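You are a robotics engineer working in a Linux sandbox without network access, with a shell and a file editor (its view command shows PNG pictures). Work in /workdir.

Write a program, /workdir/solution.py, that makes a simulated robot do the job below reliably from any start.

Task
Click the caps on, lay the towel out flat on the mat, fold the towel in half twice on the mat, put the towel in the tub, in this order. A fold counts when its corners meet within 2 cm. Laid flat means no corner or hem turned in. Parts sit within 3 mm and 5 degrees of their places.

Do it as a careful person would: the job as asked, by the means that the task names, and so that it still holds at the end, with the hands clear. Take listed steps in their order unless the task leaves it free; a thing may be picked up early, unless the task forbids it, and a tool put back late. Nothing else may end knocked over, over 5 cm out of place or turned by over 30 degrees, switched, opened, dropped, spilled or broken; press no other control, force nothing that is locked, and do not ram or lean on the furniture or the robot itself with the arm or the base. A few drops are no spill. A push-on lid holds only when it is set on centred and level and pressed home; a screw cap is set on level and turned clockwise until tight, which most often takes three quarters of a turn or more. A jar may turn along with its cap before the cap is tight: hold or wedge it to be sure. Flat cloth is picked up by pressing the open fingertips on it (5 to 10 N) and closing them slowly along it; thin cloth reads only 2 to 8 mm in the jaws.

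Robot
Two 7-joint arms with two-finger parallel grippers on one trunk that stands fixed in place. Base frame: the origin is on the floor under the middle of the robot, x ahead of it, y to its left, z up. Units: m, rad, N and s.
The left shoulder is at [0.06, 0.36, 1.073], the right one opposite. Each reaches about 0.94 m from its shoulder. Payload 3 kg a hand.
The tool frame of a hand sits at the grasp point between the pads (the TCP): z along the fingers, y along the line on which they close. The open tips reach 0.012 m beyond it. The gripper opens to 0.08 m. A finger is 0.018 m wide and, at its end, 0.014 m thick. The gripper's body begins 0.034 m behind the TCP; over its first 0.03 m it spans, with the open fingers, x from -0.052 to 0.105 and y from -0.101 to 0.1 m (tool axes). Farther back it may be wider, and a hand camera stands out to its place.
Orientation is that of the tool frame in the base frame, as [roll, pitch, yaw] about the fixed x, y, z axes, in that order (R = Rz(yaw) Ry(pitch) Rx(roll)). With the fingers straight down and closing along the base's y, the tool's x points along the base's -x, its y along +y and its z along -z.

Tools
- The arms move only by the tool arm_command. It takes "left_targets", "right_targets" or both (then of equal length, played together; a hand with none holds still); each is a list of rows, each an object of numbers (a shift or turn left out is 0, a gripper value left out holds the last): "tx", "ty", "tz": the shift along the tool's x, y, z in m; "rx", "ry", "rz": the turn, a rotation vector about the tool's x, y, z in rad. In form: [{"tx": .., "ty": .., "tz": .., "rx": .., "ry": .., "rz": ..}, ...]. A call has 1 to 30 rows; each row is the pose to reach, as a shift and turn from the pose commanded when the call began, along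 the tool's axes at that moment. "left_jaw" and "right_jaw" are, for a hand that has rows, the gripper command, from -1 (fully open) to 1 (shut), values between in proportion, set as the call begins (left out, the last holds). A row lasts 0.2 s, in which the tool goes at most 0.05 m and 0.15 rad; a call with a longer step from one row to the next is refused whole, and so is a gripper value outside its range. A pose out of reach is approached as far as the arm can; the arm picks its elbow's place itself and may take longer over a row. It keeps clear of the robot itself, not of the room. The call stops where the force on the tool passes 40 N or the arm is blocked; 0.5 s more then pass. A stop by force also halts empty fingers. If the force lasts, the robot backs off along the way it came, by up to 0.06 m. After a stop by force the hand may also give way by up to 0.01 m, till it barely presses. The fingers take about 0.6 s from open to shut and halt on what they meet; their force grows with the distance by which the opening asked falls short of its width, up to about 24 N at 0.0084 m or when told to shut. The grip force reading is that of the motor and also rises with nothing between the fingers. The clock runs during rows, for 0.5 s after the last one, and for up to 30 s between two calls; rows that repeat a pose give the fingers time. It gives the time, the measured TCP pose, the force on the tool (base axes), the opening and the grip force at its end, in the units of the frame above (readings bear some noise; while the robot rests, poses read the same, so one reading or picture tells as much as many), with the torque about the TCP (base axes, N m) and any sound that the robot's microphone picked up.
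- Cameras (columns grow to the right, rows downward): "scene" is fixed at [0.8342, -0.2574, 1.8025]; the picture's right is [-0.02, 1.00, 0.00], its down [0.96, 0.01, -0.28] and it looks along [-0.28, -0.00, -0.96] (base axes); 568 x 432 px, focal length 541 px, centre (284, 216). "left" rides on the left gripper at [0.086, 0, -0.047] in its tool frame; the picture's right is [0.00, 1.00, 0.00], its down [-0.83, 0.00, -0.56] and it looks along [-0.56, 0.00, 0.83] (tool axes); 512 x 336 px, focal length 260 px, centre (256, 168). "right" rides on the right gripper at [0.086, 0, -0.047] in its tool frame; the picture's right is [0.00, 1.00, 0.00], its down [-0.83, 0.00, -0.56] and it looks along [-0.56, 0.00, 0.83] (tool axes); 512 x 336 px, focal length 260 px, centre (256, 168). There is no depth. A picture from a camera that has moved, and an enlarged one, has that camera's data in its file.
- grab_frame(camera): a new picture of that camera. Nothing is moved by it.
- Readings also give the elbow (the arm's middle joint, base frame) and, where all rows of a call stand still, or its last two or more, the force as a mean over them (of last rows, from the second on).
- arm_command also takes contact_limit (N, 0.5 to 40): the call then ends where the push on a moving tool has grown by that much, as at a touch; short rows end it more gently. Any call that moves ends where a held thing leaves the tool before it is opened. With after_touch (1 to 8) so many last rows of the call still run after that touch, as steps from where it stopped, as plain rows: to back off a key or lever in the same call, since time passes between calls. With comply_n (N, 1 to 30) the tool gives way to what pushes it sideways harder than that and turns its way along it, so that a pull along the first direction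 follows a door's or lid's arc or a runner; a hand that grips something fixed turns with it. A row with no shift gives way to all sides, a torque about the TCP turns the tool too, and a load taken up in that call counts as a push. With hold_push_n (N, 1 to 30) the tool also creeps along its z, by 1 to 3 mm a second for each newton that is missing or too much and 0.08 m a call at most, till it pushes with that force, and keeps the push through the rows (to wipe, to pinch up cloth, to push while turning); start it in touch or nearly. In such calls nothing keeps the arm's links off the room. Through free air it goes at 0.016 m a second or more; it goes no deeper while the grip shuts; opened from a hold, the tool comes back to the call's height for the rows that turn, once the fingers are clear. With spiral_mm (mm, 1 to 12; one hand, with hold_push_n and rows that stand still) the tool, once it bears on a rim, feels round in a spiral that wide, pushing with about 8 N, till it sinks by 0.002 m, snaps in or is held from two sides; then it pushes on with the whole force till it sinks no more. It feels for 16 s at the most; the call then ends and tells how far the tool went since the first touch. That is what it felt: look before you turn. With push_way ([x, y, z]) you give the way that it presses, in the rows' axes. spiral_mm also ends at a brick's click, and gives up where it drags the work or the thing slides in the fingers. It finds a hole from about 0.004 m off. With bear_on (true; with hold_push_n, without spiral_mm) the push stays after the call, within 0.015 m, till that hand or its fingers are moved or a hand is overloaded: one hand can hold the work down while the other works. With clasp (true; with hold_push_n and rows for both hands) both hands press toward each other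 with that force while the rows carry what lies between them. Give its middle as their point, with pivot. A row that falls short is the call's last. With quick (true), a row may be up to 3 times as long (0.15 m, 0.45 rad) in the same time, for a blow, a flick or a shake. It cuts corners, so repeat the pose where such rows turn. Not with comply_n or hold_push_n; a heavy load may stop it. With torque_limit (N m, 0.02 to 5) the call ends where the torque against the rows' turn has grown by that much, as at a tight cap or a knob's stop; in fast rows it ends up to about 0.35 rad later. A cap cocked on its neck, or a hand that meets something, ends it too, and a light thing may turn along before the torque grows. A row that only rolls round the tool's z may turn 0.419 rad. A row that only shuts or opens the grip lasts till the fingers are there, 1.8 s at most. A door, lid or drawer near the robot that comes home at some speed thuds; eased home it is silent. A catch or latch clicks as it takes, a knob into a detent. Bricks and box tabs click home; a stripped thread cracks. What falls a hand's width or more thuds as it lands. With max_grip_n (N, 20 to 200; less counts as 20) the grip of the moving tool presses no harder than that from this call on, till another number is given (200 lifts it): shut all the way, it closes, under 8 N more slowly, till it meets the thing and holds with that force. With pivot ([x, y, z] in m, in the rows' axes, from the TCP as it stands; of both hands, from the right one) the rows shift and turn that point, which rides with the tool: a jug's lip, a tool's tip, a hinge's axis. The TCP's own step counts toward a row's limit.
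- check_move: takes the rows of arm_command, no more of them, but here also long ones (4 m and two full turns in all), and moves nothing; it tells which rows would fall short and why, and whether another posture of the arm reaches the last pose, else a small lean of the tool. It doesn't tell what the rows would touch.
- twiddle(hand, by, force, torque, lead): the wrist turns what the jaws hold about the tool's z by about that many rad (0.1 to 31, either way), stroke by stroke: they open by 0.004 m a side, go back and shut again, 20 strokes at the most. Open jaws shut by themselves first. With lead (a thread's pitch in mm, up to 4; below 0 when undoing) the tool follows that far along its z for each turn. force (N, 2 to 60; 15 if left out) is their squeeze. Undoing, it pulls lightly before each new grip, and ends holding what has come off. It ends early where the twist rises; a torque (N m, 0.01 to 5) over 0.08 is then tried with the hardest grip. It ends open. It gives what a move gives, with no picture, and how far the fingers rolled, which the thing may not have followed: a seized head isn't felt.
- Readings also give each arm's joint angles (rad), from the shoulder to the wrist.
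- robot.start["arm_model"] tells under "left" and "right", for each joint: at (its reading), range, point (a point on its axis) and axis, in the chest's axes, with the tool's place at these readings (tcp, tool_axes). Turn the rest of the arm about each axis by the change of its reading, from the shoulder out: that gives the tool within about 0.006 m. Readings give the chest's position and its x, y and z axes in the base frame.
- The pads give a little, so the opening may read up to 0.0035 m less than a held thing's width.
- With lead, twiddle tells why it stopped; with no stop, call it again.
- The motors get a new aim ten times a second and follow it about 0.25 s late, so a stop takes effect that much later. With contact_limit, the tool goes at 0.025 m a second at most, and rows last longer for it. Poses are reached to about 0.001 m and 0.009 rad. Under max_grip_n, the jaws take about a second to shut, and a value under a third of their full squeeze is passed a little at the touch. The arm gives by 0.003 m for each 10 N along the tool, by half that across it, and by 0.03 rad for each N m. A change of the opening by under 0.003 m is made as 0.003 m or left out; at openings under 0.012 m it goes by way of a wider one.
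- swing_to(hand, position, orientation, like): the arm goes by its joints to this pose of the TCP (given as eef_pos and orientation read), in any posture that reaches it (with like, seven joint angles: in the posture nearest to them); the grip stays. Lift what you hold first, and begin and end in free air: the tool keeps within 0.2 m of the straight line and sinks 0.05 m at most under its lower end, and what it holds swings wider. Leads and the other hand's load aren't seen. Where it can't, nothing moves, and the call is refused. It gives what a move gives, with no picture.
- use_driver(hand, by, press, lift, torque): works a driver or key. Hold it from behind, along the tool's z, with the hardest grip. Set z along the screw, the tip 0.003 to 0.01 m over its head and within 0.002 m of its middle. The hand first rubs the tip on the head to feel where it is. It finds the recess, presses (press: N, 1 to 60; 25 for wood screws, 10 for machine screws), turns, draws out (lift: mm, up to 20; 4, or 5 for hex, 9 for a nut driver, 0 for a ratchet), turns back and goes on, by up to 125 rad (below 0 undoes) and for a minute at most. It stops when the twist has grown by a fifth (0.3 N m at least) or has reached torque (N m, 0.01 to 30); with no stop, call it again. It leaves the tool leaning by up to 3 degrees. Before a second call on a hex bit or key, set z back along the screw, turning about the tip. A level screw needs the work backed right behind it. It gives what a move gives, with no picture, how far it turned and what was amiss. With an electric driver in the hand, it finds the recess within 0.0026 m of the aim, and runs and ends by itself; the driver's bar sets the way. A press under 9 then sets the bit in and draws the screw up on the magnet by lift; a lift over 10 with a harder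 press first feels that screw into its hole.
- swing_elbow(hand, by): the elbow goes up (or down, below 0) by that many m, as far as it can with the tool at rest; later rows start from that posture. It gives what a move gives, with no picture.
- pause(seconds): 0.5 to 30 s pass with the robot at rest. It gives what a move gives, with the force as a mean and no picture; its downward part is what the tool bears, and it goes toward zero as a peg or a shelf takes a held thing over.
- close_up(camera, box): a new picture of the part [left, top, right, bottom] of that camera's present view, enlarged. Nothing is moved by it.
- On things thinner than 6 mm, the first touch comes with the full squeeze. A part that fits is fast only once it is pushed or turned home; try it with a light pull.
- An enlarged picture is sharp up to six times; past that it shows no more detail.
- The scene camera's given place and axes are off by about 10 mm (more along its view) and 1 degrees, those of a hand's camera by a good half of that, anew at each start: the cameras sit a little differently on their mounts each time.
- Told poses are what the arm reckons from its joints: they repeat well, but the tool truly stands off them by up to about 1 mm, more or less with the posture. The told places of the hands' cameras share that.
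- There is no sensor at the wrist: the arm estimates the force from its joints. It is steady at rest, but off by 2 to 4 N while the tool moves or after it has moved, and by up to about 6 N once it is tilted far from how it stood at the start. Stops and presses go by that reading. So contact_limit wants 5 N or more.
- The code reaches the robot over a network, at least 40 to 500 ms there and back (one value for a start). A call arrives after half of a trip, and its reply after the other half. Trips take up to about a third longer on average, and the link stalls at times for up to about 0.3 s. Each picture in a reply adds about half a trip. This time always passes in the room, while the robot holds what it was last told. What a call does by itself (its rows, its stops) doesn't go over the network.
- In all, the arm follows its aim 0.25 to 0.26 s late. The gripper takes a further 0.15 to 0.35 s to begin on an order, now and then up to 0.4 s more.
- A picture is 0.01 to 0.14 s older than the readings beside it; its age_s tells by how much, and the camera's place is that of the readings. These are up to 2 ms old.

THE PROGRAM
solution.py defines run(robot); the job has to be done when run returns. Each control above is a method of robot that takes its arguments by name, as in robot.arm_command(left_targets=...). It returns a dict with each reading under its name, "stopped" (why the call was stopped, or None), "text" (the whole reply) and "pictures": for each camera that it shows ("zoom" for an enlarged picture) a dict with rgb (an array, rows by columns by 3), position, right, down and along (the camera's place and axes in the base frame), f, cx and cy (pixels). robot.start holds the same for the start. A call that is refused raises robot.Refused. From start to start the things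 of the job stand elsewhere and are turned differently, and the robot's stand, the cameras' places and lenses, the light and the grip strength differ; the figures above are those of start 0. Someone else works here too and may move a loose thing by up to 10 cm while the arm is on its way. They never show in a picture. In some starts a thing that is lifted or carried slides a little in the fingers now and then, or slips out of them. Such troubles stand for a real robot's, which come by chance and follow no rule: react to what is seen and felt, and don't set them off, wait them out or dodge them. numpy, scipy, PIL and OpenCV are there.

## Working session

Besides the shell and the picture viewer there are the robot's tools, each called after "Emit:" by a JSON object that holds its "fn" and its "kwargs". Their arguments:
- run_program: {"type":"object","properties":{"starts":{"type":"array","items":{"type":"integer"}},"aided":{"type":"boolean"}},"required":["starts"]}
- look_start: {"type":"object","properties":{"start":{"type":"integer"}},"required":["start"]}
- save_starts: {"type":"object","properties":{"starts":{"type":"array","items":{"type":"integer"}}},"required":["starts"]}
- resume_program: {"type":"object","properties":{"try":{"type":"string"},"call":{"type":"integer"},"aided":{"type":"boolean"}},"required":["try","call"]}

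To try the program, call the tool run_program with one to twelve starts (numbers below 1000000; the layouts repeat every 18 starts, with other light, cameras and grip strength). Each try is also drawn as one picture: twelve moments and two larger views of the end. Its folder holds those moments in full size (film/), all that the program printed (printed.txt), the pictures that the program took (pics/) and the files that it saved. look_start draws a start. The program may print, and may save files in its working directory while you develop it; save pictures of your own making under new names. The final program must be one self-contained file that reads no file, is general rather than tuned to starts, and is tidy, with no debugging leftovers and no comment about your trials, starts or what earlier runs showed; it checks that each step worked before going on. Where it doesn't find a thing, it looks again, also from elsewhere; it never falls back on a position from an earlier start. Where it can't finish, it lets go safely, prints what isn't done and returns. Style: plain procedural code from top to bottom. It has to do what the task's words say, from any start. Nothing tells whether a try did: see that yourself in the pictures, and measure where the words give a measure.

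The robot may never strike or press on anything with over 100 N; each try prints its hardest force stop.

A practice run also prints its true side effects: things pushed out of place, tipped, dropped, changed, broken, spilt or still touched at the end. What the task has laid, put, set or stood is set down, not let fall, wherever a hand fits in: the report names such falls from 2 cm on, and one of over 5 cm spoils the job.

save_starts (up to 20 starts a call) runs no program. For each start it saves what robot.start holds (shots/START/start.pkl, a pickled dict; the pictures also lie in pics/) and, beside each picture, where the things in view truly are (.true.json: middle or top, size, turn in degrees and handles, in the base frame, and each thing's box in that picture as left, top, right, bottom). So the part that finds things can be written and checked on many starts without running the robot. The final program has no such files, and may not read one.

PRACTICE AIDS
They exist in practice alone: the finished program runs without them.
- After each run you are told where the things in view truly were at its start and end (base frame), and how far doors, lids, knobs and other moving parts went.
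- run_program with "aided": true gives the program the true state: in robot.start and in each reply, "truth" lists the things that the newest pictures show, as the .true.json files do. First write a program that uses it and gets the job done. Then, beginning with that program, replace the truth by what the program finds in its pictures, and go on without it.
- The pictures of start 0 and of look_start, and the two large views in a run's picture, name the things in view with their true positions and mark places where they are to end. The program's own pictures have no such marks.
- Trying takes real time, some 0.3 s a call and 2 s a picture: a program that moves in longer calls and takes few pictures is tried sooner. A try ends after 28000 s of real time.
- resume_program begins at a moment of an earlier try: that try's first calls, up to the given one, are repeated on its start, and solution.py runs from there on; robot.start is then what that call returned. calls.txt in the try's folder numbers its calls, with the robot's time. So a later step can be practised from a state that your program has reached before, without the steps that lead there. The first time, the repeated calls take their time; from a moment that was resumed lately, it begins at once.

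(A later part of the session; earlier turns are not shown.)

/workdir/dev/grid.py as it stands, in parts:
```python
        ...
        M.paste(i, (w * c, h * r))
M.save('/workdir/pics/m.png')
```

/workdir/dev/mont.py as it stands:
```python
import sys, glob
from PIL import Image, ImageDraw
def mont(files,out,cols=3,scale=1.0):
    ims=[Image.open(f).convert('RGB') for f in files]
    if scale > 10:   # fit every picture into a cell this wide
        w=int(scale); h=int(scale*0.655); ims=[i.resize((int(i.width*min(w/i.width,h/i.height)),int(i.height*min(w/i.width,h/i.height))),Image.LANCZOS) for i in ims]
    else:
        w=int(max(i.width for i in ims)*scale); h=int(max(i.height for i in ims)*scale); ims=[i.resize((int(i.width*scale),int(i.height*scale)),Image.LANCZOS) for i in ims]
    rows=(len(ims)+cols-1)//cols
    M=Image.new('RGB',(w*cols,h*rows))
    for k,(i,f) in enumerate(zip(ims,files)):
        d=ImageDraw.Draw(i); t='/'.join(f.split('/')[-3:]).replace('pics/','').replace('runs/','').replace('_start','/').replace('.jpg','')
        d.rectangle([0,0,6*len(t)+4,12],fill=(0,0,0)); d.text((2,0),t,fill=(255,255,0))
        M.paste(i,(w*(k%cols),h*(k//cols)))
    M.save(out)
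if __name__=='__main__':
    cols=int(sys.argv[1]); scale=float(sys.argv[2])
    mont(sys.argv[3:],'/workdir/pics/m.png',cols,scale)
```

Emit:
{"fn": "run_program", "kwargs": {"starts": [0,1,2,3,4,5,7,9,10,13,14,15], "aided": true}}

```text
start 0: the program ran to its end; ended at 531 s after 287 calls; force stops 0; side effects: shop towel is still touched; picture: runs/067_start0/film.png
truly, at the start (base frame, m): glue manifold middle [0.608, -0.524, 0.763], turned 174.0 degrees; yellow port cap middle [0.719, -0.497, 0.749], turned -79.0 degrees; yellow port cap middle [0.585, -0.6, 0.749], turned -129.0 degrees; yellow port cap middle [0.468, -0.465, 0.749], turned 120.0 degrees; yellow port cap middle [0.453, -0.558, 0.749], turned -37.0 degrees; towel middle [0.77, 0.027, 0.756], its own corners [[0.745, 0.028, 0.741], [0.714, -0.04, 0.756], [0.729, 0.003, 0.777], [0.832, 0.138, 0.741]], 28% lying open; mat top [0.64, -0.255, 0.741], turned -90.0 degrees; tub middle [0.54, 0.07, 0.765], turned -90.0 degrees; burnt screen middle [0.89, -0.095, 0.765], turned -90.0 degrees; new screen middle [0.875, -0.155, 0.765], turned -90.0 degrees; screen retainer middle [0.92, -0.035, 0.745], turned -90.0 degrees
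truly, at the end (base frame, m): glue manifold middle [0.608, -0.524, 0.763], turned 174.0 degrees; yellow port cap middle [0.719, -0.497, 0.749], turned -79.0 degrees; yellow port cap middle [0.585, -0.6, 0.749], turned -129.0 degrees; yellow port cap middle [0.468, -0.465, 0.749], turned 120.0 degrees; yellow port cap middle [0.453, -0.558, 0.749], turned -37.0 degrees; towel middle [0.716, -0.17, 0.748], its own corners [[0.741, 0.027, 0.766], [0.582, -0.163, 0.746], [0.752, -0.378, 0.749], [0.637, -0.169, 0.747]], 43% lying open; mat top [0.64, -0.255, 0.741], turned -90.0 degrees; filter bell middle [0.885, -0.395, 0.777], turned -90.0 degrees; burnt screen middle [0.89, -0.095, 0.765], turned -90.0 degrees; screen retainer middle [0.92, -0.035, 0.745], turned -90.0 degrees; glue filter base middle [0.895, -0.27, 0.803], turned -90.0 degrees; scrap tray middle [0.82, -0.525, 0.755], turned -90.0 degrees; new screen middle [0.875, -0.155, 0.765], turned -90.0 degrees; black thumb nut middle [0.915, -0.46, 0.749], turned -90.0 degrees; tub middle [0.54, 0.07, 0.765], turned -90.0 degrees
solution.py:573: RuntimeWarning: Mean of empty slice.
  middle = offsets[inside & (light < 0.7 * core[best] + 0.3 * rim[best])].mean(0)
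  ret = um.true_divide(

start 1: the program ran to its end; ended at 547 s after 316 calls; force stops 5, the hardest at 40 N; side effects: none; picture: runs/067_start1/film.png
truly, at the start (base frame, m): glue manifold middle [0.603, -0.413, 0.763], turned -91.0 degrees; yellow port cap middle [0.523, -0.399, 0.749], turned -16.0 degrees; yellow port cap middle [0.415, -0.439, 0.749], turned 48.0 degrees; yellow port cap middle [0.362, -0.449, 0.749], turned -148.0 degrees; yellow port cap middle [0.371, -0.409, 0.749], turned 178.0 degrees; towel middle [0.683, 0.158, 0.756], its own corners [[0.659, 0.152, 0.741], [0.666, 0.093, 0.78], [0.669, 0.089, 0.774], [0.68, 0.276, 0.741]], 28% lying open; mat top [0.54, -0.155, 0.741], turned -90.0 degrees; tub top [0.44, 0.17, 0.744], turned -90.0 degrees; tub middle [0.44, 0.17, 0.765], turned -90.0 degrees; scrap tray middle [0.72, -0.425, 0.755], turned -90.0 degrees; filter bell middle [0.785, -0.295, 0.777], turned -90.0 degrees; black thumb nut middle [0.815, -0.36, 0.749], turned -90.0 degrees; rubber stamp middle [0.49, 0.455, 0.918], turned -90.0 degrees; burnt screen middle [0.79, 0.005, 0.765], turned -90.0 degrees; new screen middle [0.775, -0.055, 0.765], turned -90.0 degrees; test record slip middle [0.375, 0.44, 0.881], its own corners [[0.325, 0.474, 0.88], [0.325, 0.406, 0.881], [0.425, 0.406, 0.88], [0.425, 0.474, 0.88]], 100% lying open
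truly, at the end (base frame, m): glue manifold middle [0.603, -0.413, 0.763], turned -91.0 degrees; yellow port cap middle [0.523, -0.399, 0.749], turned -16.0 degrees; yellow port cap middle [0.415, -0.439, 0.749], turned 48.0 degrees; yellow port cap middle [0.362, -0.449, 0.749], turned -148.0 degrees; yellow port cap middle [0.371, -0.409, 0.749], turned 178.0 degrees; towel middle [0.482, -0.141, 0.746], its own corners [[0.408, -0.288, 0.742], [0.454, -0.265, 0.754], [0.41, -0.005, 0.745], [0.413, 0.008, 0.743]], 50% lying open; mat top [0.54, -0.155, 0.741], turned -90.0 degrees; tub top [0.44, 0.17, 0.744], turned -90.0 degrees; test record slip middle [0.375, 0.44, 0.881], its own corners [[0.325, 0.474, 0.88], [0.325, 0.406, 0.881], [0.425, 0.406, 0.88], [0.425, 0.474, 0.88]], 100% lying open; rubber stamp middle [0.49, 0.455, 0.918], turned -90.0 degrees; tub middle [0.44, 0.17, 0.765], turned -90.0 degrees; filter bell middle [0.785, -0.295, 0.777], turned -90.0 degrees; glue filter base middle [0.795, -0.17, 0.803], turned -90.0 degrees
solution.py:573: RuntimeWarning: Mean of empty slice.
  middle = offsets[inside & (light < 0.7 * core[best] + 0.3 * rim[best])].mean(0)
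  ret = um.true_divide(

start 2: the program ran to its end; ended at 604 s after 341 calls; force stops 3, the hardest at 40 N; side effects: none; picture: runs/067_start2/film.png
truly, at the start (base frame, m): glue manifold middle [0.472, -0.353, 0.764], turned -76.0 degrees; yellow port cap middle [0.345, -0.493, 0.749], turned -166.0 degrees; yellow port cap middle [0.463, -0.461, 0.749], turned 159.0 degrees; yellow port cap middle [0.516, -0.494, 0.749], turned -116.0 degrees; yellow port cap middle [0.598, -0.404, 0.749], turned 155.0 degrees; towel middle [0.661, 0.234, 0.758], its own corners [[0.644, 0.229, 0.741], [0.655, 0.162, 0.757], [0.633, 0.174, 0.763], [0.666, 0.358, 0.741]], 26% lying open; mat top [0.54, -0.155, 0.741], turned -90.0 degrees; tub top [0.44, 0.17, 0.744], turned -90.0 degrees; tub middle [0.44, 0.17, 0.765], turned -90.0 degrees; scrap tray middle [0.72, -0.425, 0.755], turned -90.0 degrees; filter bell middle [0.785, -0.295, 0.777], turned -90.0 degrees
truly, at the end (base frame, m): glue manifold middle [0.473, -0.353, 0.764], turned -74.0 degrees; yellow port cap middle [0.345, -0.493, 0.749], turned -166.0 degrees; yellow port cap middle [0.463, -0.461, 0.749], turned 159.0 degrees; yellow port cap middle [0.516, -0.494, 0.749], turned -116.0 degrees; yellow port cap middle [0.598, -0.404, 0.749], turned 155.0 degrees; towel middle [0.538, -0.12, 0.743], its own corners [[0.398, -0.268, 0.747], [0.675, -0.259, 0.742], [0.684, 0.02, 0.761], [0.397, 0.025, 0.742]], 95% lying open; mat top [0.54, -0.155, 0.741], turned -90.0 degrees; tub top [0.44, 0.172, 0.744], turned -90.0 degrees; filter bell middle [0.785, -0.295, 0.777], turned -90.0 degrees; burnt screen middle [0.79, 0.005, 0.765], turned -90.0 degrees; new screen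 middle [0.775, -0.055, 0.765], turned -90.0 degrees; glue filter base middle [0.795, -0.17, 0.803], turned -90.0 degrees; scrap tray middle [0.72, -0.425, 0.755], turned -90.0 degrees; black thumb nut middle [0.815, -0.36, 0.749], turned -90.0 degrees; tub middle [0.44, 0.172, 0.765], turned -90.0 degrees
solution.py:573: RuntimeWarning: Mean of empty slice.
  middle = offsets[inside & (light < 0.7 * core[best] + 0.3 * rim[best])].mean(0)
  ret = um.true_divide(

start 3: the program ran to its end; ended at 542 s after 260 calls; force stops 0; side effects: shop towel is still touched; picture: runs/067_start3/film.png
truly, at the start (base frame, m): glue manifold middle [0.585, -0.419, 0.763], turned -89.0 degrees; yellow port cap middle [0.634, -0.374, 0.749], turned -160.0 degrees; yellow port cap middle [0.489, -0.379, 0.749], turned -36.0 degrees; yellow port cap middle [0.386, -0.386, 0.749], turned 22.0 degrees; yellow port cap middle [0.47, -0.432, 0.749], turned -61.0 degrees; towel middle [0.68, 0.172, 0.756], its own corners [[0.658, 0.177, 0.741], [0.61, 0.128, 0.755], [0.646, 0.152, 0.773], [0.749, 0.232, 0.741]], 28% lying open; mat top [0.54, -0.155, 0.741], turned -90.0 degrees; tub top [0.44, 0.17, 0.744], turned -90.0 degrees; tub middle [0.44, 0.17, 0.765], turned -90.0 degrees
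truly, at the end (base frame, m): glue manifold middle [0.585, -0.419, 0.763], turned -89.0 degrees; yellow port cap middle [0.634, -0.374, 0.749], turned -160.0 degrees; yellow port cap middle [0.489, -0.379, 0.749], turned -36.0 degrees; yellow port cap middle [0.386, -0.386, 0.749], turned 22.0 degrees; yellow port cap middle [0.47, -0.432, 0.749], turned -61.0 degrees; towel middle [0.642, 0.084, 0.752], its own corners [[0.636, 0.232, 0.755], [0.563, 0.087, 0.744], [0.656, -0.074, 0.767], [0.598, 0.078, 0.741]], 32% lying open; mat top [0.54, -0.155, 0.741], turned -90.0 degrees; tub top [0.44, 0.17, 0.744], turned -90.0 degrees; tub middle [0.44, 0.17, 0.765], turned -90.0 degrees; screen retainer middle [0.82, 0.065, 0.745], turned -90.0 degrees; burnt screen middle [0.79, 0.005, 0.765], turned -90.0 degrees; new screen middle [0.775, -0.055, 0.765], turned -90.0 degrees; scrap tray middle [0.72, -0.425, 0.755], turned -90.0 degrees; glue filter base middle [0.795, -0.17, 0.803], turned -90.0 degrees; filter bell middle [0.785, -0.295, 0.777], turned -90.0 degrees

start 4: the program ran to its end; ended at 532 s after 269 calls; force stops 1, the hardest at 40 N; side effects: none; picture: runs/067_start4/film.png
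truly, at the start (base frame, m): glue manifold middle [0.511, -0.686, 0.763], turned -92.0 degrees; yellow port cap middle [0.326, -0.628, 0.749], turned 34.0 degrees; yellow port cap middle [0.4, -0.68, 0.749], turned -173.0 degrees; yellow port cap middle [0.38, -0.747, 0.749], turned 62.0 degrees; yellow port cap middle [0.321, -0.747, 0.749], turned 97.0 degrees; towel middle [0.605, -0.123, 0.755], its own corners [[0.588, -0.118, 0.741], [0.568, -0.193, 0.743], [0.555, -0.166, 0.759], [0.669, -0.017, 0.741]], 28% lying open; mat top [0.49, -0.405, 0.741], turned -90.0 degrees; tub top [0.39, -0.08, 0.744], turned -90.0 degrees; burnt screen middle [0.74, -0.245, 0.765], turned -90.0 degrees; tub middle [0.39, -0.08, 0.765], turned -90.0 degrees; screen retainer middle [0.77, -0.185, 0.745], turned -90.0 degrees; new screen middle [0.725, -0.305, 0.765], turned -90.0 degrees; filter bell middle [0.735, -0.545, 0.777], turned -90.0 degrees; glue filter base middle [0.745, -0.42, 0.803], turned -90.0 degrees; scrap tray middle [0.67, -0.675, 0.755], turned -90.0 degrees
truly, at the end (base frame, m): glue manifold middle [0.511, -0.686, 0.763], turned -92.0 degrees; yellow port cap middle [0.326, -0.628, 0.749], turned 34.0 degrees; yellow port cap middle [0.4, -0.68, 0.749], turned -173.0 degrees; yellow port cap middle [0.38, -0.747, 0.749], turned 62.0 degrees; yellow port cap middle [0.321, -0.747, 0.749], turned 97.0 degrees; towel middle [0.451, -0.322, 0.749], its own corners [[0.525, -0.144, 0.748], [0.461, -0.247, 0.742], [0.352, -0.486, 0.742], [0.443, -0.309, 0.742]], 40% lying open; mat top [0.49, -0.405, 0.741], turned -90.0 degrees; tub top [0.39, -0.08, 0.744], turned -90.0 degrees; scrap tray middle [0.67, -0.675, 0.755], turned -90.0 degrees;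 filter bell middle [0.735, -0.545, 0.777], turned -90.0 degrees; tub middle [0.39, -0.08, 0.765], turned -90.0 degrees; glue filter base middle [0.745, -0.42, 0.803], turned -90.0 degrees; new screen middle [0.725, -0.305, 0.765], turned -90.0 degrees; black thumb nut middle [0.765, -0.61, 0.749], turned -90.0 degrees

start 5: the program ran to its end; ended at 579 s after 339 calls; force stops 5, the hardest at 40 N; side effects: none; picture: runs/067_start5/film.png
truly, at the start (base frame, m): glue manifold middle [0.558, -0.52, 0.763], turned 146.0 degrees; yellow port cap middle [0.441, -0.486, 0.749], turned 22.0 degrees; yellow port cap middle [0.448, -0.55, 0.749], turned -56.0 degrees; yellow port cap middle [0.367, -0.464, 0.749], turned -34.0 degrees; yellow port cap middle [0.37, -0.515, 0.749], turned 44.0 degrees; towel middle [0.698, 0.085, 0.755], its own corners [[0.678, 0.092, 0.741], [0.652, 0.017, 0.745], [0.658, 0.039, 0.749], [0.776, 0.183, 0.741]], 29% lying open; mat top [0.54, -0.255, 0.741], turned -90.0 degrees; tub top [0.44, 0.07, 0.744], turned -90.0 degrees; new screen middle [0.775, -0.155, 0.765], turned -90.0 degrees; burnt screen middle [0.79, -0.095, 0.765], turned -90.0 degrees; tub middle [0.44, 0.07, 0.765], turned -90.0 degrees; screen retainer middle [0.82, -0.035, 0.745], turned -90.0 degrees; glue filter base middle [0.795, -0.27, 0.803], turned -90.0 degrees; filter bell middle [0.785, -0.395, 0.777], turned -90.0 degrees
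truly, at the end (base frame, m): glue manifold middle [0.558, -0.52, 0.763], turned 146.0 degrees; yellow port cap middle [0.441, -0.486, 0.749], turned 22.0 degrees; yellow port cap middle [0.448, -0.55, 0.749], turned -56.0 degrees; yellow port cap middle [0.367, -0.464, 0.749], turned -34.0 degrees; yellow port cap middle [0.37, -0.515, 0.749], turned 44.0 degrees; towel middle [0.537, -0.251, 0.743], its own corners [[0.395, -0.403, 0.744], [0.672, -0.387, 0.742], [0.684, -0.109, 0.755], [0.394, -0.106, 0.742]], 94% lying open; mat top [0.54, -0.255, 0.741], turned -90.0 degrees; tub top [0.44, 0.07, 0.744], turned -90.0 degrees; filter bell middle [0.785, -0.395, 0.777], turned -90.0 degrees; new screen middle [0.775, -0.155, 0.765], turned -90.0 degrees; burnt screen middle [0.79, -0.095, 0.765], turned -90.0 degrees; scrap tray middle [0.72, -0.525, 0.755], turned -90.0 degrees; black thumb nut middle [0.815, -0.46, 0.749], turned -90.0 degrees; glue filter base middle [0.795, -0.27, 0.803], turned -90.0 degrees; screen retainer middle [0.82, -0.035, 0.745], turned -90.0 degrees; tub middle [0.44, 0.07, 0.765], turned -90.0 degrees
truly, parts that move: bronze bush slides from 0 (shut) to 10 (open) mm: 0 at the start, 0 to 0 on the way, 0 at the end

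start 7: the program ran to its end; ended at 632 s after 317 calls; force stops 3, the hardest at 40 N; side effects: none; picture: runs/067_start7/film.png
truly, at the start (base frame, m): glue manifold middle [0.682, -0.487, 0.763], turned -94.0 degrees; yellow port cap middle [0.472, -0.45, 0.749], turned -31.0 degrees; yellow port cap middle [0.55, -0.441, 0.749], turned -150.0 degrees; yellow port cap middle [0.617, -0.435, 0.749], turned -75.0 degrees; yellow port cap middle [0.523, -0.486, 0.749], turned 136.0 degrees; towel middle [0.793, 0.158, 0.756], its own corners [[0.77, 0.152, 0.741], [0.761, 0.08, 0.744], [0.744, 0.13, 0.766], [0.835, 0.248, 0.741]], 26% lying open; mat top [0.64, -0.205, 0.741], turned -90.0 degrees; tub top [0.54, 0.12, 0.744], turned -90.0 degrees; tub middle [0.54, 0.12, 0.765], turned -90.0 degrees; scrap tray middle [0.82, -0.475, 0.755], turned -90.0 degrees; test record slip middle [0.475, 0.39, 0.881], its own corners [[0.425, 0.424, 0.88], [0.425, 0.356, 0.881], [0.525, 0.356, 0.88], [0.525, 0.424, 0.88]], 100% lying open
truly, at the end (base frame, m): glue manifold middle [0.682, -0.487, 0.763], turned -94.0 degrees; yellow port cap middle [0.472, -0.45, 0.749], turned -31.0 degrees; yellow port cap middle [0.55, -0.441, 0.749], turned -150.0 degrees; yellow port cap middle [0.617, -0.435, 0.749], turned -75.0 degrees; yellow port cap middle [0.523, -0.486, 0.749], turned 136.0 degrees; towel middle [0.553, 0.107, 0.755], its own corners [[0.465, 0.051, 0.745], [0.511, 0.024, 0.753], [0.541, 0.024, 0.769], [0.516, 0.071, 0.755]], 28% lying open; mat top [0.64, -0.205, 0.741], turned -90.0 degrees; tub top [0.54, 0.12, 0.744], turned -90.0 degrees; tub middle [0.54, 0.12, 0.765], turned -90.0 degrees; test record slip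 middle [0.475, 0.39, 0.881], its own corners [[0.425, 0.424, 0.88], [0.425, 0.356, 0.881], [0.525, 0.356, 0.88], [0.525, 0.424, 0.88]], 100% lying open
solution.py:573: RuntimeWarning: Mean of empty slice.
  middle = offsets[inside & (light < 0.7 * core[best] + 0.3 * rim[best])].mean(0)
  ret = um.true_divide(

start 9: the program ran to its end; ended at 573 s after 302 calls; force stops 1, the hardest at 40 N; side effects: none; picture: runs/067_start9/film.png
truly, at the start (base frame, m): glue manifold middle [0.58, -0.519, 0.763], turned -151.0 degrees; yellow port cap middle [0.47, -0.557, 0.749], turned -110.0 degrees; yellow port cap middle [0.372, -0.393, 0.749], turned 66.0 degrees; yellow port cap middle [0.572, -0.432, 0.749], turned -64.0 degrees; yellow port cap middle [0.418, -0.428, 0.749], turned 24.0 degrees; towel middle [0.69, 0.085, 0.755], its own corners [[0.668, 0.085, 0.741], [0.657, 0.012, 0.749], [0.654, 0.031, 0.752], [0.738, 0.179, 0.741]], 27% lying open; mat top [0.59, -0.205, 0.741], turned -90.0 degrees; tub top [0.49, 0.12, 0.744], turned -90.0 degrees; tub middle [0.49, 0.12, 0.765], turned -90.0 degrees; test record slip middle [0.425, 0.39, 0.881], its own corners [[0.375, 0.424, 0.88], [0.375, 0.356, 0.881], [0.475, 0.356, 0.88], [0.475, 0.424, 0.88]], 100% lying open; rubber stamp middle [0.54, 0.405, 0.918], turned -90.0 degrees; test record slip middle [0.429, 0.462, 0.881], its own corners [[0.379, 0.496, 0.88], [0.379, 0.428, 0.88], [0.479, 0.428, 0.88], [0.479, 0.496, 0.88]], 100% lying open
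truly, at the end (base frame, m): glue manifold middle [0.58, -0.519, 0.763], turned -151.0 degrees; yellow port cap middle [0.47, -0.557, 0.749], turned -110.0 degrees; yellow port cap middle [0.572, -0.432, 0.749], turned -64.0 degrees; towel middle [0.596, -0.192, 0.746], its own corners [[0.457, -0.099, 0.749], [0.735, -0.101, 0.765], [0.733, -0.326, 0.753], [0.466, -0.321, 0.751]], 75% lying open; mat top [0.59, -0.205, 0.741], turned -90.0 degrees; new screen middle [0.825, -0.105, 0.765], turned -90.0 degrees; filter bell middle [0.835, -0.345, 0.777], turned -90.0 degrees; burnt screen middle [0.84, -0.045, 0.765], turned -90.0 degrees; glue filter base middle [0.845, -0.22, 0.803], turned -90.0 degrees; scrap tray middle [0.77, -0.475, 0.755], turned -90.0 degrees; black thumb nut middle [0.865, -0.41, 0.749], turned -90.0 degrees; screen retainer middle [0.87, 0.015, 0.745], turned -90.0 degrees; tub middle [0.49, 0.12, 0.765], turned -90.0 degrees; leaflet middle [1.029, -0.205, 0.873], turned -90.0 degrees

start 10: the program ran to its end; ended at 628 s after 329 calls; force stops 1, the hardest at 40 N; side effects: none; picture: runs/067_start10/film.png
truly, at the start (base frame, m): glue manifold middle [0.615, -0.501, 0.764], turned -143.0 degrees; yellow port cap middle [0.693, -0.644, 0.749], turned -116.0 degrees; yellow port cap middle [0.513, -0.521, 0.749], turned -1.0 degrees; yellow port cap middle [0.472, -0.533, 0.749], turned -5.0 degrees; yellow port cap middle [0.595, -0.611, 0.749], turned 43.0 degrees; towel middle [0.743, -0.022, 0.755], its own corners [[0.722, -0.019, 0.741], [0.71, -0.094, 0.744], [0.711, -0.079, 0.749], [0.802, 0.087, 0.741]], 29% lying open; mat top [0.64, -0.305, 0.741], turned -90.0 degrees; tub top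 [0.54, 0.02, 0.744], turned -90.0 degrees; tub middle [0.54, 0.02, 0.765], turned -90.0 degrees; test record slip middle [0.475, 0.29, 0.881], its own corners [[0.425, 0.324, 0.88], [0.425, 0.256, 0.881], [0.525, 0.256, 0.88], [0.525, 0.324, 0.88]], 100% lying open
truly, at the end (base frame, m): glue manifold middle [0.615, -0.501, 0.764], turned -143.0 degrees; yellow port cap middle [0.693, -0.644, 0.749], turned -116.0 degrees; yellow port cap middle [0.513, -0.521, 0.749], turned -1.0 degrees; yellow port cap middle [0.472, -0.533, 0.749], turned -5.0 degrees; yellow port cap middle [0.595, -0.611, 0.749], turned 43.0 degrees; towel middle [0.646, -0.274, 0.743], its own corners [[0.508, -0.423, 0.742], [0.783, -0.414, 0.742], [0.784, -0.135, 0.742], [0.501, -0.127, 0.742]], 93% lying open; mat top [0.64, -0.305, 0.741], turned -90.0 degrees; filter bell middle [0.885, -0.445, 0.777], turned -90.0 degrees; burnt screen middle [0.89, -0.145, 0.765], turned -90.0 degrees; new screen middle [0.875, -0.205, 0.765], turned -90.0 degrees; glue filter base middle [0.895, -0.32, 0.803], turned -90.0 degrees; screen retainer middle [0.92, -0.085, 0.745], turned -90.0 degrees; scrap tray middle [0.82, -0.575, 0.755], turned -90.0 degrees; tub middle [0.537, 0.027, 0.765], turned -93.0 degrees

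start 13: the program ran to its end; ended at 562 s after 323 calls; force stops 1, the hardest at 40 N; side effects: none; picture: runs/067_start13/film.png
truly, at the start (base frame, m): glue manifold middle [0.59, -0.35, 0.764], turned -138.0 degrees; yellow port cap middle [0.32, -0.457, 0.749], turned -133.0 degrees; yellow port cap middle [0.409, -0.379, 0.749], turned -95.0 degrees; yellow port cap middle [0.572, -0.497, 0.749], turned -169.0 degrees; yellow port cap middle [0.487, -0.389, 0.749], turned -4.0 degrees; towel middle [0.668, 0.179, 0.756], its own corners [[0.645, 0.176, 0.741], [0.628, 0.117, 0.767], [0.646, 0.11, 0.758], [0.714, 0.3, 0.741]], 31% lying open; mat top [0.54, -0.155, 0.741], turned -90.0 degrees; tub top [0.44, 0.17, 0.744], turned -90.0 degrees; burnt screen middle [0.79, 0.005, 0.765], turned -90.0 degrees; new screen middle [0.775, -0.055, 0.765], turned -90.0 degrees; scrap tray middle [0.72, -0.425, 0.755], turned -90.0 degrees; tub middle [0.44, 0.17, 0.765], turned -90.0 degrees; screen retainer middle [0.82, 0.065, 0.745], turned -90.0 degrees; glue filter base middle [0.795, -0.17, 0.803], turned -90.0 degrees; filter bell middle [0.785, -0.295, 0.777], turned -90.0 degrees
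truly, at the end (base frame, m): glue manifold middle [0.589, -0.35, 0.764], turned -139.0 degrees; towel middle [0.554, -0.123, 0.746], its own corners [[0.698, -0.246, 0.761], [0.421, -0.269, 0.742], [0.412, 0.006, 0.742], [0.676, -0.013, 0.742]], 81% lying open; mat top [0.54, -0.155, 0.741], turned -90.0 degrees; tub top [0.44, 0.17, 0.744], turned -90.0 degrees; new screen middle [0.775, -0.055, 0.765], turned -90.0 degrees; filter bell middle [0.785, -0.295, 0.777], turned -90.0 degrees; burnt screen middle [0.79, 0.005, 0.765], turned -90.0 degrees; glue filter base middle [0.795, -0.17, 0.803], turned -90.0 degrees; screen retainer middle [0.82, 0.065, 0.745], turned -90.0 degrees; scrap tray middle [0.72, -0.425, 0.755], turned -90.0 degrees; tub middle [0.44, 0.17, 0.765], turned -90.0 degrees; leaflet middle [0.979, -0.155, 0.873], turned -90.0 degrees
truly, parts that move: press lever turns from 0 (shut) to 105 (open) degrees: -0 at the start, -0 to -0 on the way, -0 at the end

start 14: the program ran to its end; ended at 568 s after 270 calls; force stops 1, the hardest at 40 N; side effects: shop towel is still touched; picture: runs/067_start14/film.png
truly, at the start (base frame, m): glue manifold middle [0.454, -0.49, 0.763], turned 92.0 degrees; yellow port cap middle [0.579, -0.521, 0.749], turned 92.0 degrees; yellow port cap middle [0.635, -0.436, 0.749], turned -162.0 degrees; yellow port cap middle [0.399, -0.492, 0.749], turned 37.0 degrees; yellow port cap middle [0.587, -0.446, 0.749], turned 100.0 degrees; towel middle [0.733, 0.128, 0.758], its own corners [[0.714, 0.118, 0.741], [0.708, 0.055, 0.756], [0.716, 0.069, 0.768], [0.732, 0.246, 0.741]], 26% lying open; mat top [0.59, -0.205, 0.741], turned -90.0 degrees; tub top [0.49,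 0.12, 0.744], turned -90.0 degrees; tub middle [0.49, 0.12, 0.765], turned -90.0 degrees
truly, at the end (base frame, m): glue manifold middle [0.454, -0.49, 0.763], turned 92.0 degrees; yellow port cap middle [0.579, -0.521, 0.749], turned 92.0 degrees; yellow port cap middle [0.635, -0.436, 0.749], turned -162.0 degrees; yellow port cap middle [0.399, -0.492, 0.749], turned 37.0 degrees; yellow port cap middle [0.587, -0.446, 0.749], turned 100.0 degrees; towel middle [0.63, -0.034, 0.753], its own corners [[0.566, -0.217, 0.746], [0.591, -0.025, 0.742], [0.728, 0.133, 0.757], [0.58, -0.034, 0.742]], 42% lying open; mat top [0.59, -0.205, 0.741], turned -90.0 degrees; tub top [0.49, 0.121, 0.744], turned -90.0 degrees; screen retainer middle [0.87, 0.015, 0.745], turned -90.0 degrees; burnt screen middle [0.84, -0.045, 0.765], turned -90.0 degrees; tub middle [0.49, 0.121, 0.765], turned -90.0 degrees; new screen middle [0.825, -0.105, 0.765], turned -90.0 degrees; glue filter base middle [0.845, -0.22, 0.803], turned -90.0 degrees; scrap tray middle [0.77, -0.475, 0.755], turned -90.0 degrees; leaflet middle [1.029, -0.205, 0.873], turned -90.0 degrees

start 15: the program ran to its end; ended at 551 s after 259 calls; force stops 0; side effects: shop towel is still touched; picture: runs/067_start15/film.png
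truly, at the start (base frame, m): glue manifold middle [0.549, -0.657, 0.763], turned 98.0 degrees; yellow port cap middle [0.64, -0.639, 0.749], turned -30.0 degrees; yellow port cap middle [0.411, -0.626, 0.749], turned -138.0 degrees; yellow port cap middle [0.359, -0.708, 0.749], turned -63.0 degrees; yellow port cap middle [0.471, -0.627, 0.749], turned 5.0 degrees; towel middle [0.711, -0.031, 0.755], its own corners [[0.69, -0.037, 0.741], [0.692, -0.111, 0.743], [0.672, -0.082, 0.761], [0.751, 0.063, 0.741]], 28% lying open; mat top [0.54, -0.355, 0.741], turned -90.0 degrees; tub top [0.44, -0.03, 0.744], turned -90.0 degrees; rubber stamp middle [0.49, 0.255, 0.918], turned -90.0 degrees; tub middle [0.44, -0.03, 0.765], turned -90.0 degrees; test record slip middle [0.375, 0.24, 0.881], its own corners [[0.325, 0.274, 0.88], [0.325, 0.206, 0.881], [0.425, 0.206, 0.88], [0.425, 0.274, 0.88]], 100% lying open; stem guide block middle [0.59, 0.335, 0.895], turned -96.0 degrees; scrap tray middle [0.72, -0.625, 0.755], turned -90.0 degrees; filter bell middle [0.785, -0.495, 0.777], turned -90.0 degrees; burnt screen middle [0.79, -0.195, 0.765], turned -90.0 degrees; screen retainer middle [0.82, -0.135, 0.745], turned -90.0 degrees
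truly, at the end (base frame, m): glue manifold middle [0.549, -0.657, 0.763], turned 98.0 degrees; yellow port cap middle [0.64, -0.639, 0.749], turned -30.0 degrees; yellow port cap middle [0.411, -0.626, 0.749], turned -138.0 degrees; yellow port cap middle [0.359, -0.708, 0.749], turned -63.0 degrees; yellow port cap middle [0.471, -0.627, 0.749], turned 5.0 degrees; towel middle [0.61, -0.079, 0.754], its own corners [[0.501, -0.205, 0.742], [0.663, -0.111, 0.741], [0.66, 0.061, 0.741], [0.686, -0.16, 0.745]], 33% lying open; mat top [0.54, -0.355, 0.741], turned -90.0 degrees; tub top [0.44, -0.03, 0.744], turned -90.0 degrees; tub middle [0.44, -0.03, 0.765], turned -90.0 degrees; screen retainer middle [0.82, -0.135, 0.745], turned -90.0 degrees; burnt screen middle [0.79, -0.195, 0.765], turned -90.0 degrees; new screen middle [0.775, -0.255, 0.765], turned -90.0 degrees; rubber stamp middle [0.49, 0.255, 0.918], turned -90.0 degrees; stem guide block middle [0.59, 0.335, 0.895], turned -96.0 degrees; test record slip middle [0.375, 0.24, 0.881], its own corners [[0.325, 0.274, 0.88], [0.325, 0.206, 0.881], [0.425, 0.206, 0.88], [0.425, 0.274, 0.88]], 100% lying open; scrap tray middle [0.72, -0.625, 0.755], turned -90.0 degrees
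```

```bash
cd /workdir; for s in 0 1 2 4 5 7 10 13 14; do echo == $s $(grep "^\[0 " runs/067_start$s/notes.txt | head -1); grep "offset \|STRIP\|FOLD\|hems -\|hems 0\|offset2\|TUB\|FAILED\|fin MAX\|CRASH" runs/067_start$s/notes.txt | sed 's/^\[\([0-9]*\) [0-9]*s\]/\1/; s/\b0\.\([0-9]\)/.\1/g' | cut -c1-90 | tr '\n' '|'; echo; done
```

```text
== 0 [0 0s] v 3 0.095 0 1
108 offset l -1.1 len 295.0|109 offset r .2 len 294.0|133 STRIP .1518 .2971 .9471|133 FOLD1 MAX297 -152,-144,3 -147,-149,2 -149,148,2 -151,148,4|137 hems -.0035 0 0|143 hems -.003 0 0|149 hems -.00275 .01375 0|154 offset2 -2.0 -.9|177 FOLD2 (.149,.149,.9616)|177 FOLD2 MAX14 -149,-29,8 -152,-33,3 -152,-29,2 -152,-19,2|185 fin MAX13 -141,-25,9 -145,-30,3 -151,-29,2 -152,-20,2|187 FAILED|
== 1 [0 0s] v 11 0.095 2 1
294 offset l -2.0 len 291.2|295 offset r 3.3 len 288.1|316 STRIP .158 .298 .906|316 FOLD1 MAX296 -132,-133,2 -86,-110,14 -130,150,5 -127,163,3|316 FAILED|
== 2 [0 0s] v 6 0.035 0 1

== 4 [0 0s] v 4 0.035 1 0
132 offset l 4.2 len 287.0|133 offset r 2.3 len 288.0|158 STRIP .1529 .2957 .9457|158 FOLD1 MAX292 -104,-117,17 -93,-111,2 -79,164,2 -97,175,8|162 hems -.0025 0 0|168 hems -.00225 .00575 0|174 hems -.00275 .0055 0|180 hems -.003 .00675 0|185 offset2 -2.1 1.1|208 FOLD2 (.1806,.1914,.7325)|208 FOLD2 MAX112 -76,-30,10 18,-69,2 -36,-19,2 -85,-26,13|208 FAILED|
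== 5 [0 0s] v 5 0.095 2 0

== 7 [0 0s] v 2 0.035 2 1
166 FAILED|235 offset l -.2 len 290.3|236 offset r 1.7 len 295.5|257 STRIP .1517 .2964 .9594|257 FOLD1 MAX296 -152,-148,5 -149,-147,2 -151,148,2 -150,148,4|261 hems -.00075 0 0|267 hems -.00075 .0065 0|272 offset2 -3.8 -3.8|295 FOLD2 (.1608,.1655,.8651)|295 FOLD2 MAX38 -161,-17,6 -163,-16,2 -137,-45,2 -144,-27,4|303 fin MAX53 -169,0,4 -163,-11,2 -136,-42,2 -144,-27,5|317 TUB (.1676,.1765,.8051)|317 TUB MAX84 -175,256,5 -129,229,13 -99,229,29 -124,276,15|
== 10 [0 0s] v 0 0.035 0 0

== 13 [0 0s] v 7 0.095 1 1
112 offset l 3.7 len 287.0|113 offset r 3.8 len 295.2|134 STRIP .1648 .3057 .9062|134 FOLD1 MAX308 -151,-154,6 -148,-142,2 -132,154,2 -168,143,2|134 FAILED|
== 14
127 offset l 2.0 len 294.1|128 offset r -.3 len 297.0|149 STRIP .1536 .2972 .952|149 FOLD1 MAX297 -152,-150,3 -149,-148,2 -149,147,2 -154,146,4|153 hems -.0005 0 0|159 hems 0 .006 0|165 hems 0 .00775 0|170 offset2 -4.8 -3.8|193 FOLD2 (.1586,.1591,.9052)|193 FOLD2 MAX30 -151,-17,5 -151,-19,2 -134,-42,3 -137,-31,2|201 fin MAX34 -144,-9,6 -143,-13,4 -131,-41,3 -137,-31,2|212 TUB (.147,.156,.9289)|212 TUB MAX24 -174,251,7 -169,250,6 -165,249,5 -166,273,5|
```

```bash
cd /workdir; for s in 2 5 10 1 7; do echo == $s; grep "SEEN\|did \|tail\|FLAT\|hang \|CARRY\|NO STROKE\|FAILED" runs/067_start$s/notes.txt | sed 's/^\[\([0-9]*\) [0-9]*s\]/\1/; s/\b0\.\([0-9]\)/.\1/g; s/\. / /g; s/\.\]/]/g; s/  */ /g; s/SEEN //' | cut -c1-75 | head -n 34 | tr '\n' '|'; echo; done
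```

```text
== 2
9 .271 [199 177 124 152] [16 7 42 13] bow 26.3|19 did one|22 tail .3768 .9219 .3943|30 hang .316|34 did aslant|38 tail .349 1.483e-05 .5265|51 hang .272|55 did hem|67 .941 [260 295 281 295] [ 7 8 3 11] bow 17.5|86 hang .286|90 did hem|102 .977 [294 280 278 296] [3 1 5 4] bow 9.5|102 NO STROKE (0,0)|103 did one|109 .978 [295 280 278 296] [4 1 5 5] bow 10.3|129 1.000 [297 284 286 292] [2 2 3 2] bow 6.2|148 1.021 [298 290 292 293] [4 0 1 3] bow 3.0|167 1.024 [296 291 293 296] [3 1 4 3] bow 3.2|186 1.025 [296 292 293 296] [3 1 3 3] bow 2.9|211 hang .272|215 did hem|224 .934 [258 298 285 286] [ 8 6 1 11] bow 13.9|243 .979 [290 290 291 281] [ 6 1 1 11] bow 11.2|243 NO STROKE (25,22)|264 hang .265|268 did hem|277 .926 [267 298 276 279] [ 1 4 2 12] bow 18.0|296 .941 [271 298 279 281] [ 2 2 2 10] bow 12.7|318 .965 [294 291 289 277] [34 1 3 8] bow 23.2|337 hang .282|341 did hem|
== 5
9 .289 [164 125 179 187] [25 1 28 7] bow 22.2|19 did one|22 tail .3869 .8279 .3894|30 hang .320|34 did aslant|38 tail .3517 .2766 .5258|49 hang .281|53 did hem|62 .932 [266 296 267 295] [ 1 4 7 10] bow 15.3|87 .967 [299 280 306 257] [13 3 1 6] bow 24.9|106 hang .283|110 did hem|119 .964 [296 275 277 293] [6 1 5 5] bow 8.1|138 .966 [299 274 276 292] [5 6 5 4] bow 16.8|157 .996 [301 285 281 292] [6 5 3 6] bow 15.3|179 1.001 [298 288 279 294] [5 4 5 7] bow 18.1|201 1.003 [298 289 280 295] [4 3 4 9] bow 16.3|220 hang .284|224 did hem|233 .952 [282 297 276 281] [ 2 1 3 10] bow 8.0|252 .991 [287 296 279 296] [5 2 5 8] bow 7.4|271 1.018 [292 296 291 295] [9 0 2 7] bow 8.4|294 1.018 [291 295 292 294] [9 0 1 6] bow 10.0|316 1.022 [292 297 291 296] [8 0 1 6] bow 8.5|335 hang .274|339 did hem|
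== 10
9 .287 [158 129 166 201] [13 2 40 12] bow 27.8|19 did one|22 tail .3857 .7296 .4201|30 hang .313|34 did aslant|38 tail .3367 .182 .5157|49 hang .274|53 did hem|65 .929 [265 296 291 272] [13 4 1 9] bow 10.4|84 .982 [279 297 288 285] [3 4 2 4] bow 3.9|105 did hem|113 .944 [273 293 286 275] [1 7 3 1] bow 6.9|132 hang .273|136 did hem|148 .964 [296 286 271 283] [3 2 3 1] bow 15.8|170 .971 [296 285 272 290] [1 2 3 4] bow 16.1|189 1.008 [299 291 283 293] [5 1 1 9] bow 10.5|208 1.010 [296 294 280 296] [3 3 2 7] bow 10.4|230 1.003 [296 294 276 295] [2 3 1 9] bow 13.7|249 hang .274|253 did hem|265 .928 [274 297 283 272] [ 6 9 0 12] bow 16.5|287 .963 [283 293 275 294] [ 1 9 0 12] bow 12.7|306 .976 [291 284 290 286] [16 5 2 13] bow 12.6|325 hang .273|329 did hem|
== 1
12 .272 [171 182 151 141] [ 8 37 17 24] bow 29.6|22 did one|25 tail .3931 .816 .4507|33 hang .321|37 did aslant|41 tail .3493 5.092e-07 .5413|52 hang .273|56 did hem|65 .894 [257 295 264 283] [ 4 5 1 11] bow 25.5|84 hang .284|88 did hem|100 .949 [298 271 279 285] [5 2 3 1] bow 5.3|120 .958 [297 276 277 284] [2 2 4 3] bow 14.2|139 .988 [296 291 278 290] [4 5 0 9] bow 13.9|158 .997 [295 292 279 289] [3 2 1 8] bow 17.2|177 1.001 [296 292 278 292] [4 2 0 7] bow 17.6|199 1.001 [295 292 278 292] [4 1 0 7] bow 16.9|218 hang .278|222 did hem|231 .933 [272 299 279 275] [1 2 1 8] bow 6.1|250 .959 [278 299 277 286] [2 1 2 8] bow 11.8|269 1.002 [285 298 290 292] [ 7 1 0 11] bow 10.0|288 1.010 [290 297 295 287] [6 1 2 8] bow 5.7|288 true FLAT (-160,-150,9) (128,-142,2) (119,155,6) (-172,143,2) open .99|316 FAILED|
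== 7
9 .267 [131 125 174 206] [21 8 22 23] bow 24.0|19 did one|22 tail .2889 6.119e-07 .3051|33 hang .269|39 did tips|48 .488 [223 283 169 191] [ 5 38 19 5] bow 36.3|63 did one|70 .358 [139 116 296 255] [ 6 1 22 20] bow 18.6|82 did one|85 tail .4173 .7189 .6721|93 hang .353|97 did aslant|101 tail .3798 1.647e-09 .6289|112 hang .295|116 did hem|125 .973 [277 293 288 289] [5 2 3 5] bow 6.0|144 1.002 [286 294 290 292] [2 2 3 2] bow 5.7|166 1.019 [287 297 290 296] [0 2 0 2] bow 2.2|166 true FLAT (-159,-150,2) (136,-169,10) (152,127,2) (-142,140,2) open 1.0|166 FAILED|184 1.019 [287 297 289 297] [0 1 1 2] bow 1.9|184 NO STROKE (0,0)|185 did one|191 1.022 [287 298 290 298] [1 2 0 2] bow 2.8|210 1.018 [289 294 292 295] [1 4 2 1] bow 4.0|229 1.019 [288 297 290 297] [2 3 1 1] bow 2.3|229 true FLAT (-155,-151,4) (140,-168,8) (153,127,2) (-137,140,3) open 1.0|
```

```bash
cd /workdir; for s in 3 9 15; do echo == $s; grep "SEEN\|did \|tail\|FLAT\|hang \|CARRY\|NO STROKE\|FAILED\|pinch" runs/067_start$s/notes.txt | sed 's/^\[\([0-9]*\) [0-9]*s\]/\1/; s/\b0\.\([0-9]\)/.\1/g; s/\. / /g; s/\.\]/]/g; s/  */ /g; s/SEEN \([0-9.]*\).*/S\1/; s/pinch \(.\) \[.*\] \([0-9]\) lean[0-9.]* \(.\) .* gap/\1\3\2:/' | cut -c1-75 | tr '\n' '|'; echo; done; python3 dev/mont.py 6 320 runs/067_start3/s*.jpg runs/067_start9/s*.jpg runs/067_start15/s*.jpg
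```

```text
== 3
9 S.268|16 Xl0:4.9 |21 did one|24 tail .2552 .1614 .2624|32 Rr0:3.2 |34 hang .239|40 did tips|49 S.257|57 Xl0:2.6 |60 did one|63 tail .3989 .009197 .3337|71 Xr0:3.0 |73 hang .380|77 did tips|81 tail .4026 4.519e-08 .4365|89 Rr0:2.3 |91 hang .194|95 did hem|107 S.689|115 Xr0:2.9 |120 did one|127 S.410|135 Xl0:3.8 |138 did one|141 tail .3477 .07755 .3203|149 Xr0:2.7 |151 hang .330|155 did tips|159 tail .3466 .002499 .4|161 did tips|169 S.434|177 Rl0:2.7 |181 did one|184 tail .3623 1.055e-13 .352|192 Xr0:2.5 |194 hang .353|198 did tips|202 tail .3791 7.969e-10 .415|210 Rr0:3.5 |212 hang .188|216 did hem|228 S.331|236 Xr0:2.9 |241 did one|248 S.373|256 Rl0:11.7 |260 did one|
== 9
9 S.266|16 Xl0:11.8 |20 did one|23 tail .311 .8686 .4157|31 Xr0:2.1 |33 hang .295|39 did tips|48 S.342|56 Xl0:2.1 |60 did one|63 tail .3893 8.269e-06 .3122|71 Xr0:1.9 |73 hang .378|77 did tips|81 tail .3904 1.129e-09 .4099|89 Rr0:2.6 |91 hang .212|95 did hem|104 S.776|112 Xl0:1.9 |120 Xr0:2.4 |125 hang .262|129 did hem|138 S.855|146 Xl0:2.7 |154 Xr0:2.2 |159 hang .253|163 did hem|175 S.832|183 Xl0:3.5 |191 Xr0:2.1 |196 hang .238|200 did hem|209 S.759|217 Xl0:2.9 |225 Xr0:2.6 |230 hang .246|234 did hem|243 S.830|251 Xl0:2.9 |259 Xr0:2.2 |264 hang .258|268 did hem|277 S.837|285 Xl0:3.0 |293 Xr0:2.6 |298 hang .231|302 did hem|
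== 15
9 S.287|17 Rl0:3.0 |21 did one|24 tail .2633 .001382 .3351|32 Xr0:3.0 |34 hang .249|40 did tips|49 S.313|57 Xr0:3.0 |62 did one|69 S.513|77 Xl0:1.9 |80 did one|83 tail .3935 .4234 .629|91 Rr0:2.7 |94 hang .297|98 did hem|107 S.668|115 Xl0:3.8 |123 Rr0:2.4 |126 hang .296|130 did hem|139 S.593|147 Xr0:2.4 |152 did one|159 S.317|167 Rl0:1.9 |172 did one|183 S.411|191 Xl0:3.5 |194 did one|197 tail .3475 4.418e-07 .3773|205 Xr0:3.2 |207 hang .331|211 did tips|215 tail .3367 .004858 .433|217 did tips|228 S.435|236 Rr0:2.7 |241 did one|248 S.364|256 Xl0:3.8 |259 did one|
```

```bash
cd /workdir; cat > dev/crop.py <<'E'
import sys,cv2,numpy as np
cols=int(sys.argv[1]); ims=[]
for f in sys.argv[2:]:
    im=cv2.imread(f)
    if im.shape[:2]==(560,860): im=im[70:460,360:760]
    im=cv2.resize(im,(300,292)); cv2.putText(im,f.split('start')[1][:-4],(2,12),0,0.45,(0,0,0),2); cv2.putText(im,f.split('start')[1][:-4],(2,12),0,0.45,(0,255,255),1); ims.append(im)
while len(ims)%cols: ims.append(np.zeros_like(ims[0]))
cv2.imwrite('/workdir/pics/m.png',np.vstack([np.hstack(ims[i:i+cols]) for i in range(0,len(ims),cols)]))
E
python3 dev/crop.py 6 $(ls runs/067_start1/s*flat.jpg | head -n 6) $(ls runs/067_start5/s*flat.jpg | head -n 12) $(ls runs/067_start10/s*flat.jpg | sed -n 1,6p); grep "stroke" runs/067_start1/notes.txt | head -n 5 | cut -c1-140
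```

```text
[110 200s] stroke l y-2.3 l0.0 g16 s7 F[-3.  1.  1.] r y0.8 l0.0 g16 s32 F[1. 2. 1.]
[129 231s] stroke l y-0.8 l0.2 g16 s29 F[-2. -2.  5.] r y2.1 l0.1 g16 s7 F[ 5. -3.  4.]
[148 264s] stroke l y-2.3 l0.1 g16 s25 F[-3. -1.  0.] r y0.8 l0.0 g16 s0 F[0. 0. 0.]
[167 295s] stroke l y-0.8 l0.1 g16 s0 F[-3. -2.  1.] r y2.1 l0.0 g16 s4 F[-2.  1.  7.]
[186 329s] stroke l y-2.3 l0.0 g16 s5 F[-1. -3.  1.] r y0.8 l0.0 g16 s17 F[ 2.  0. -1.]
```

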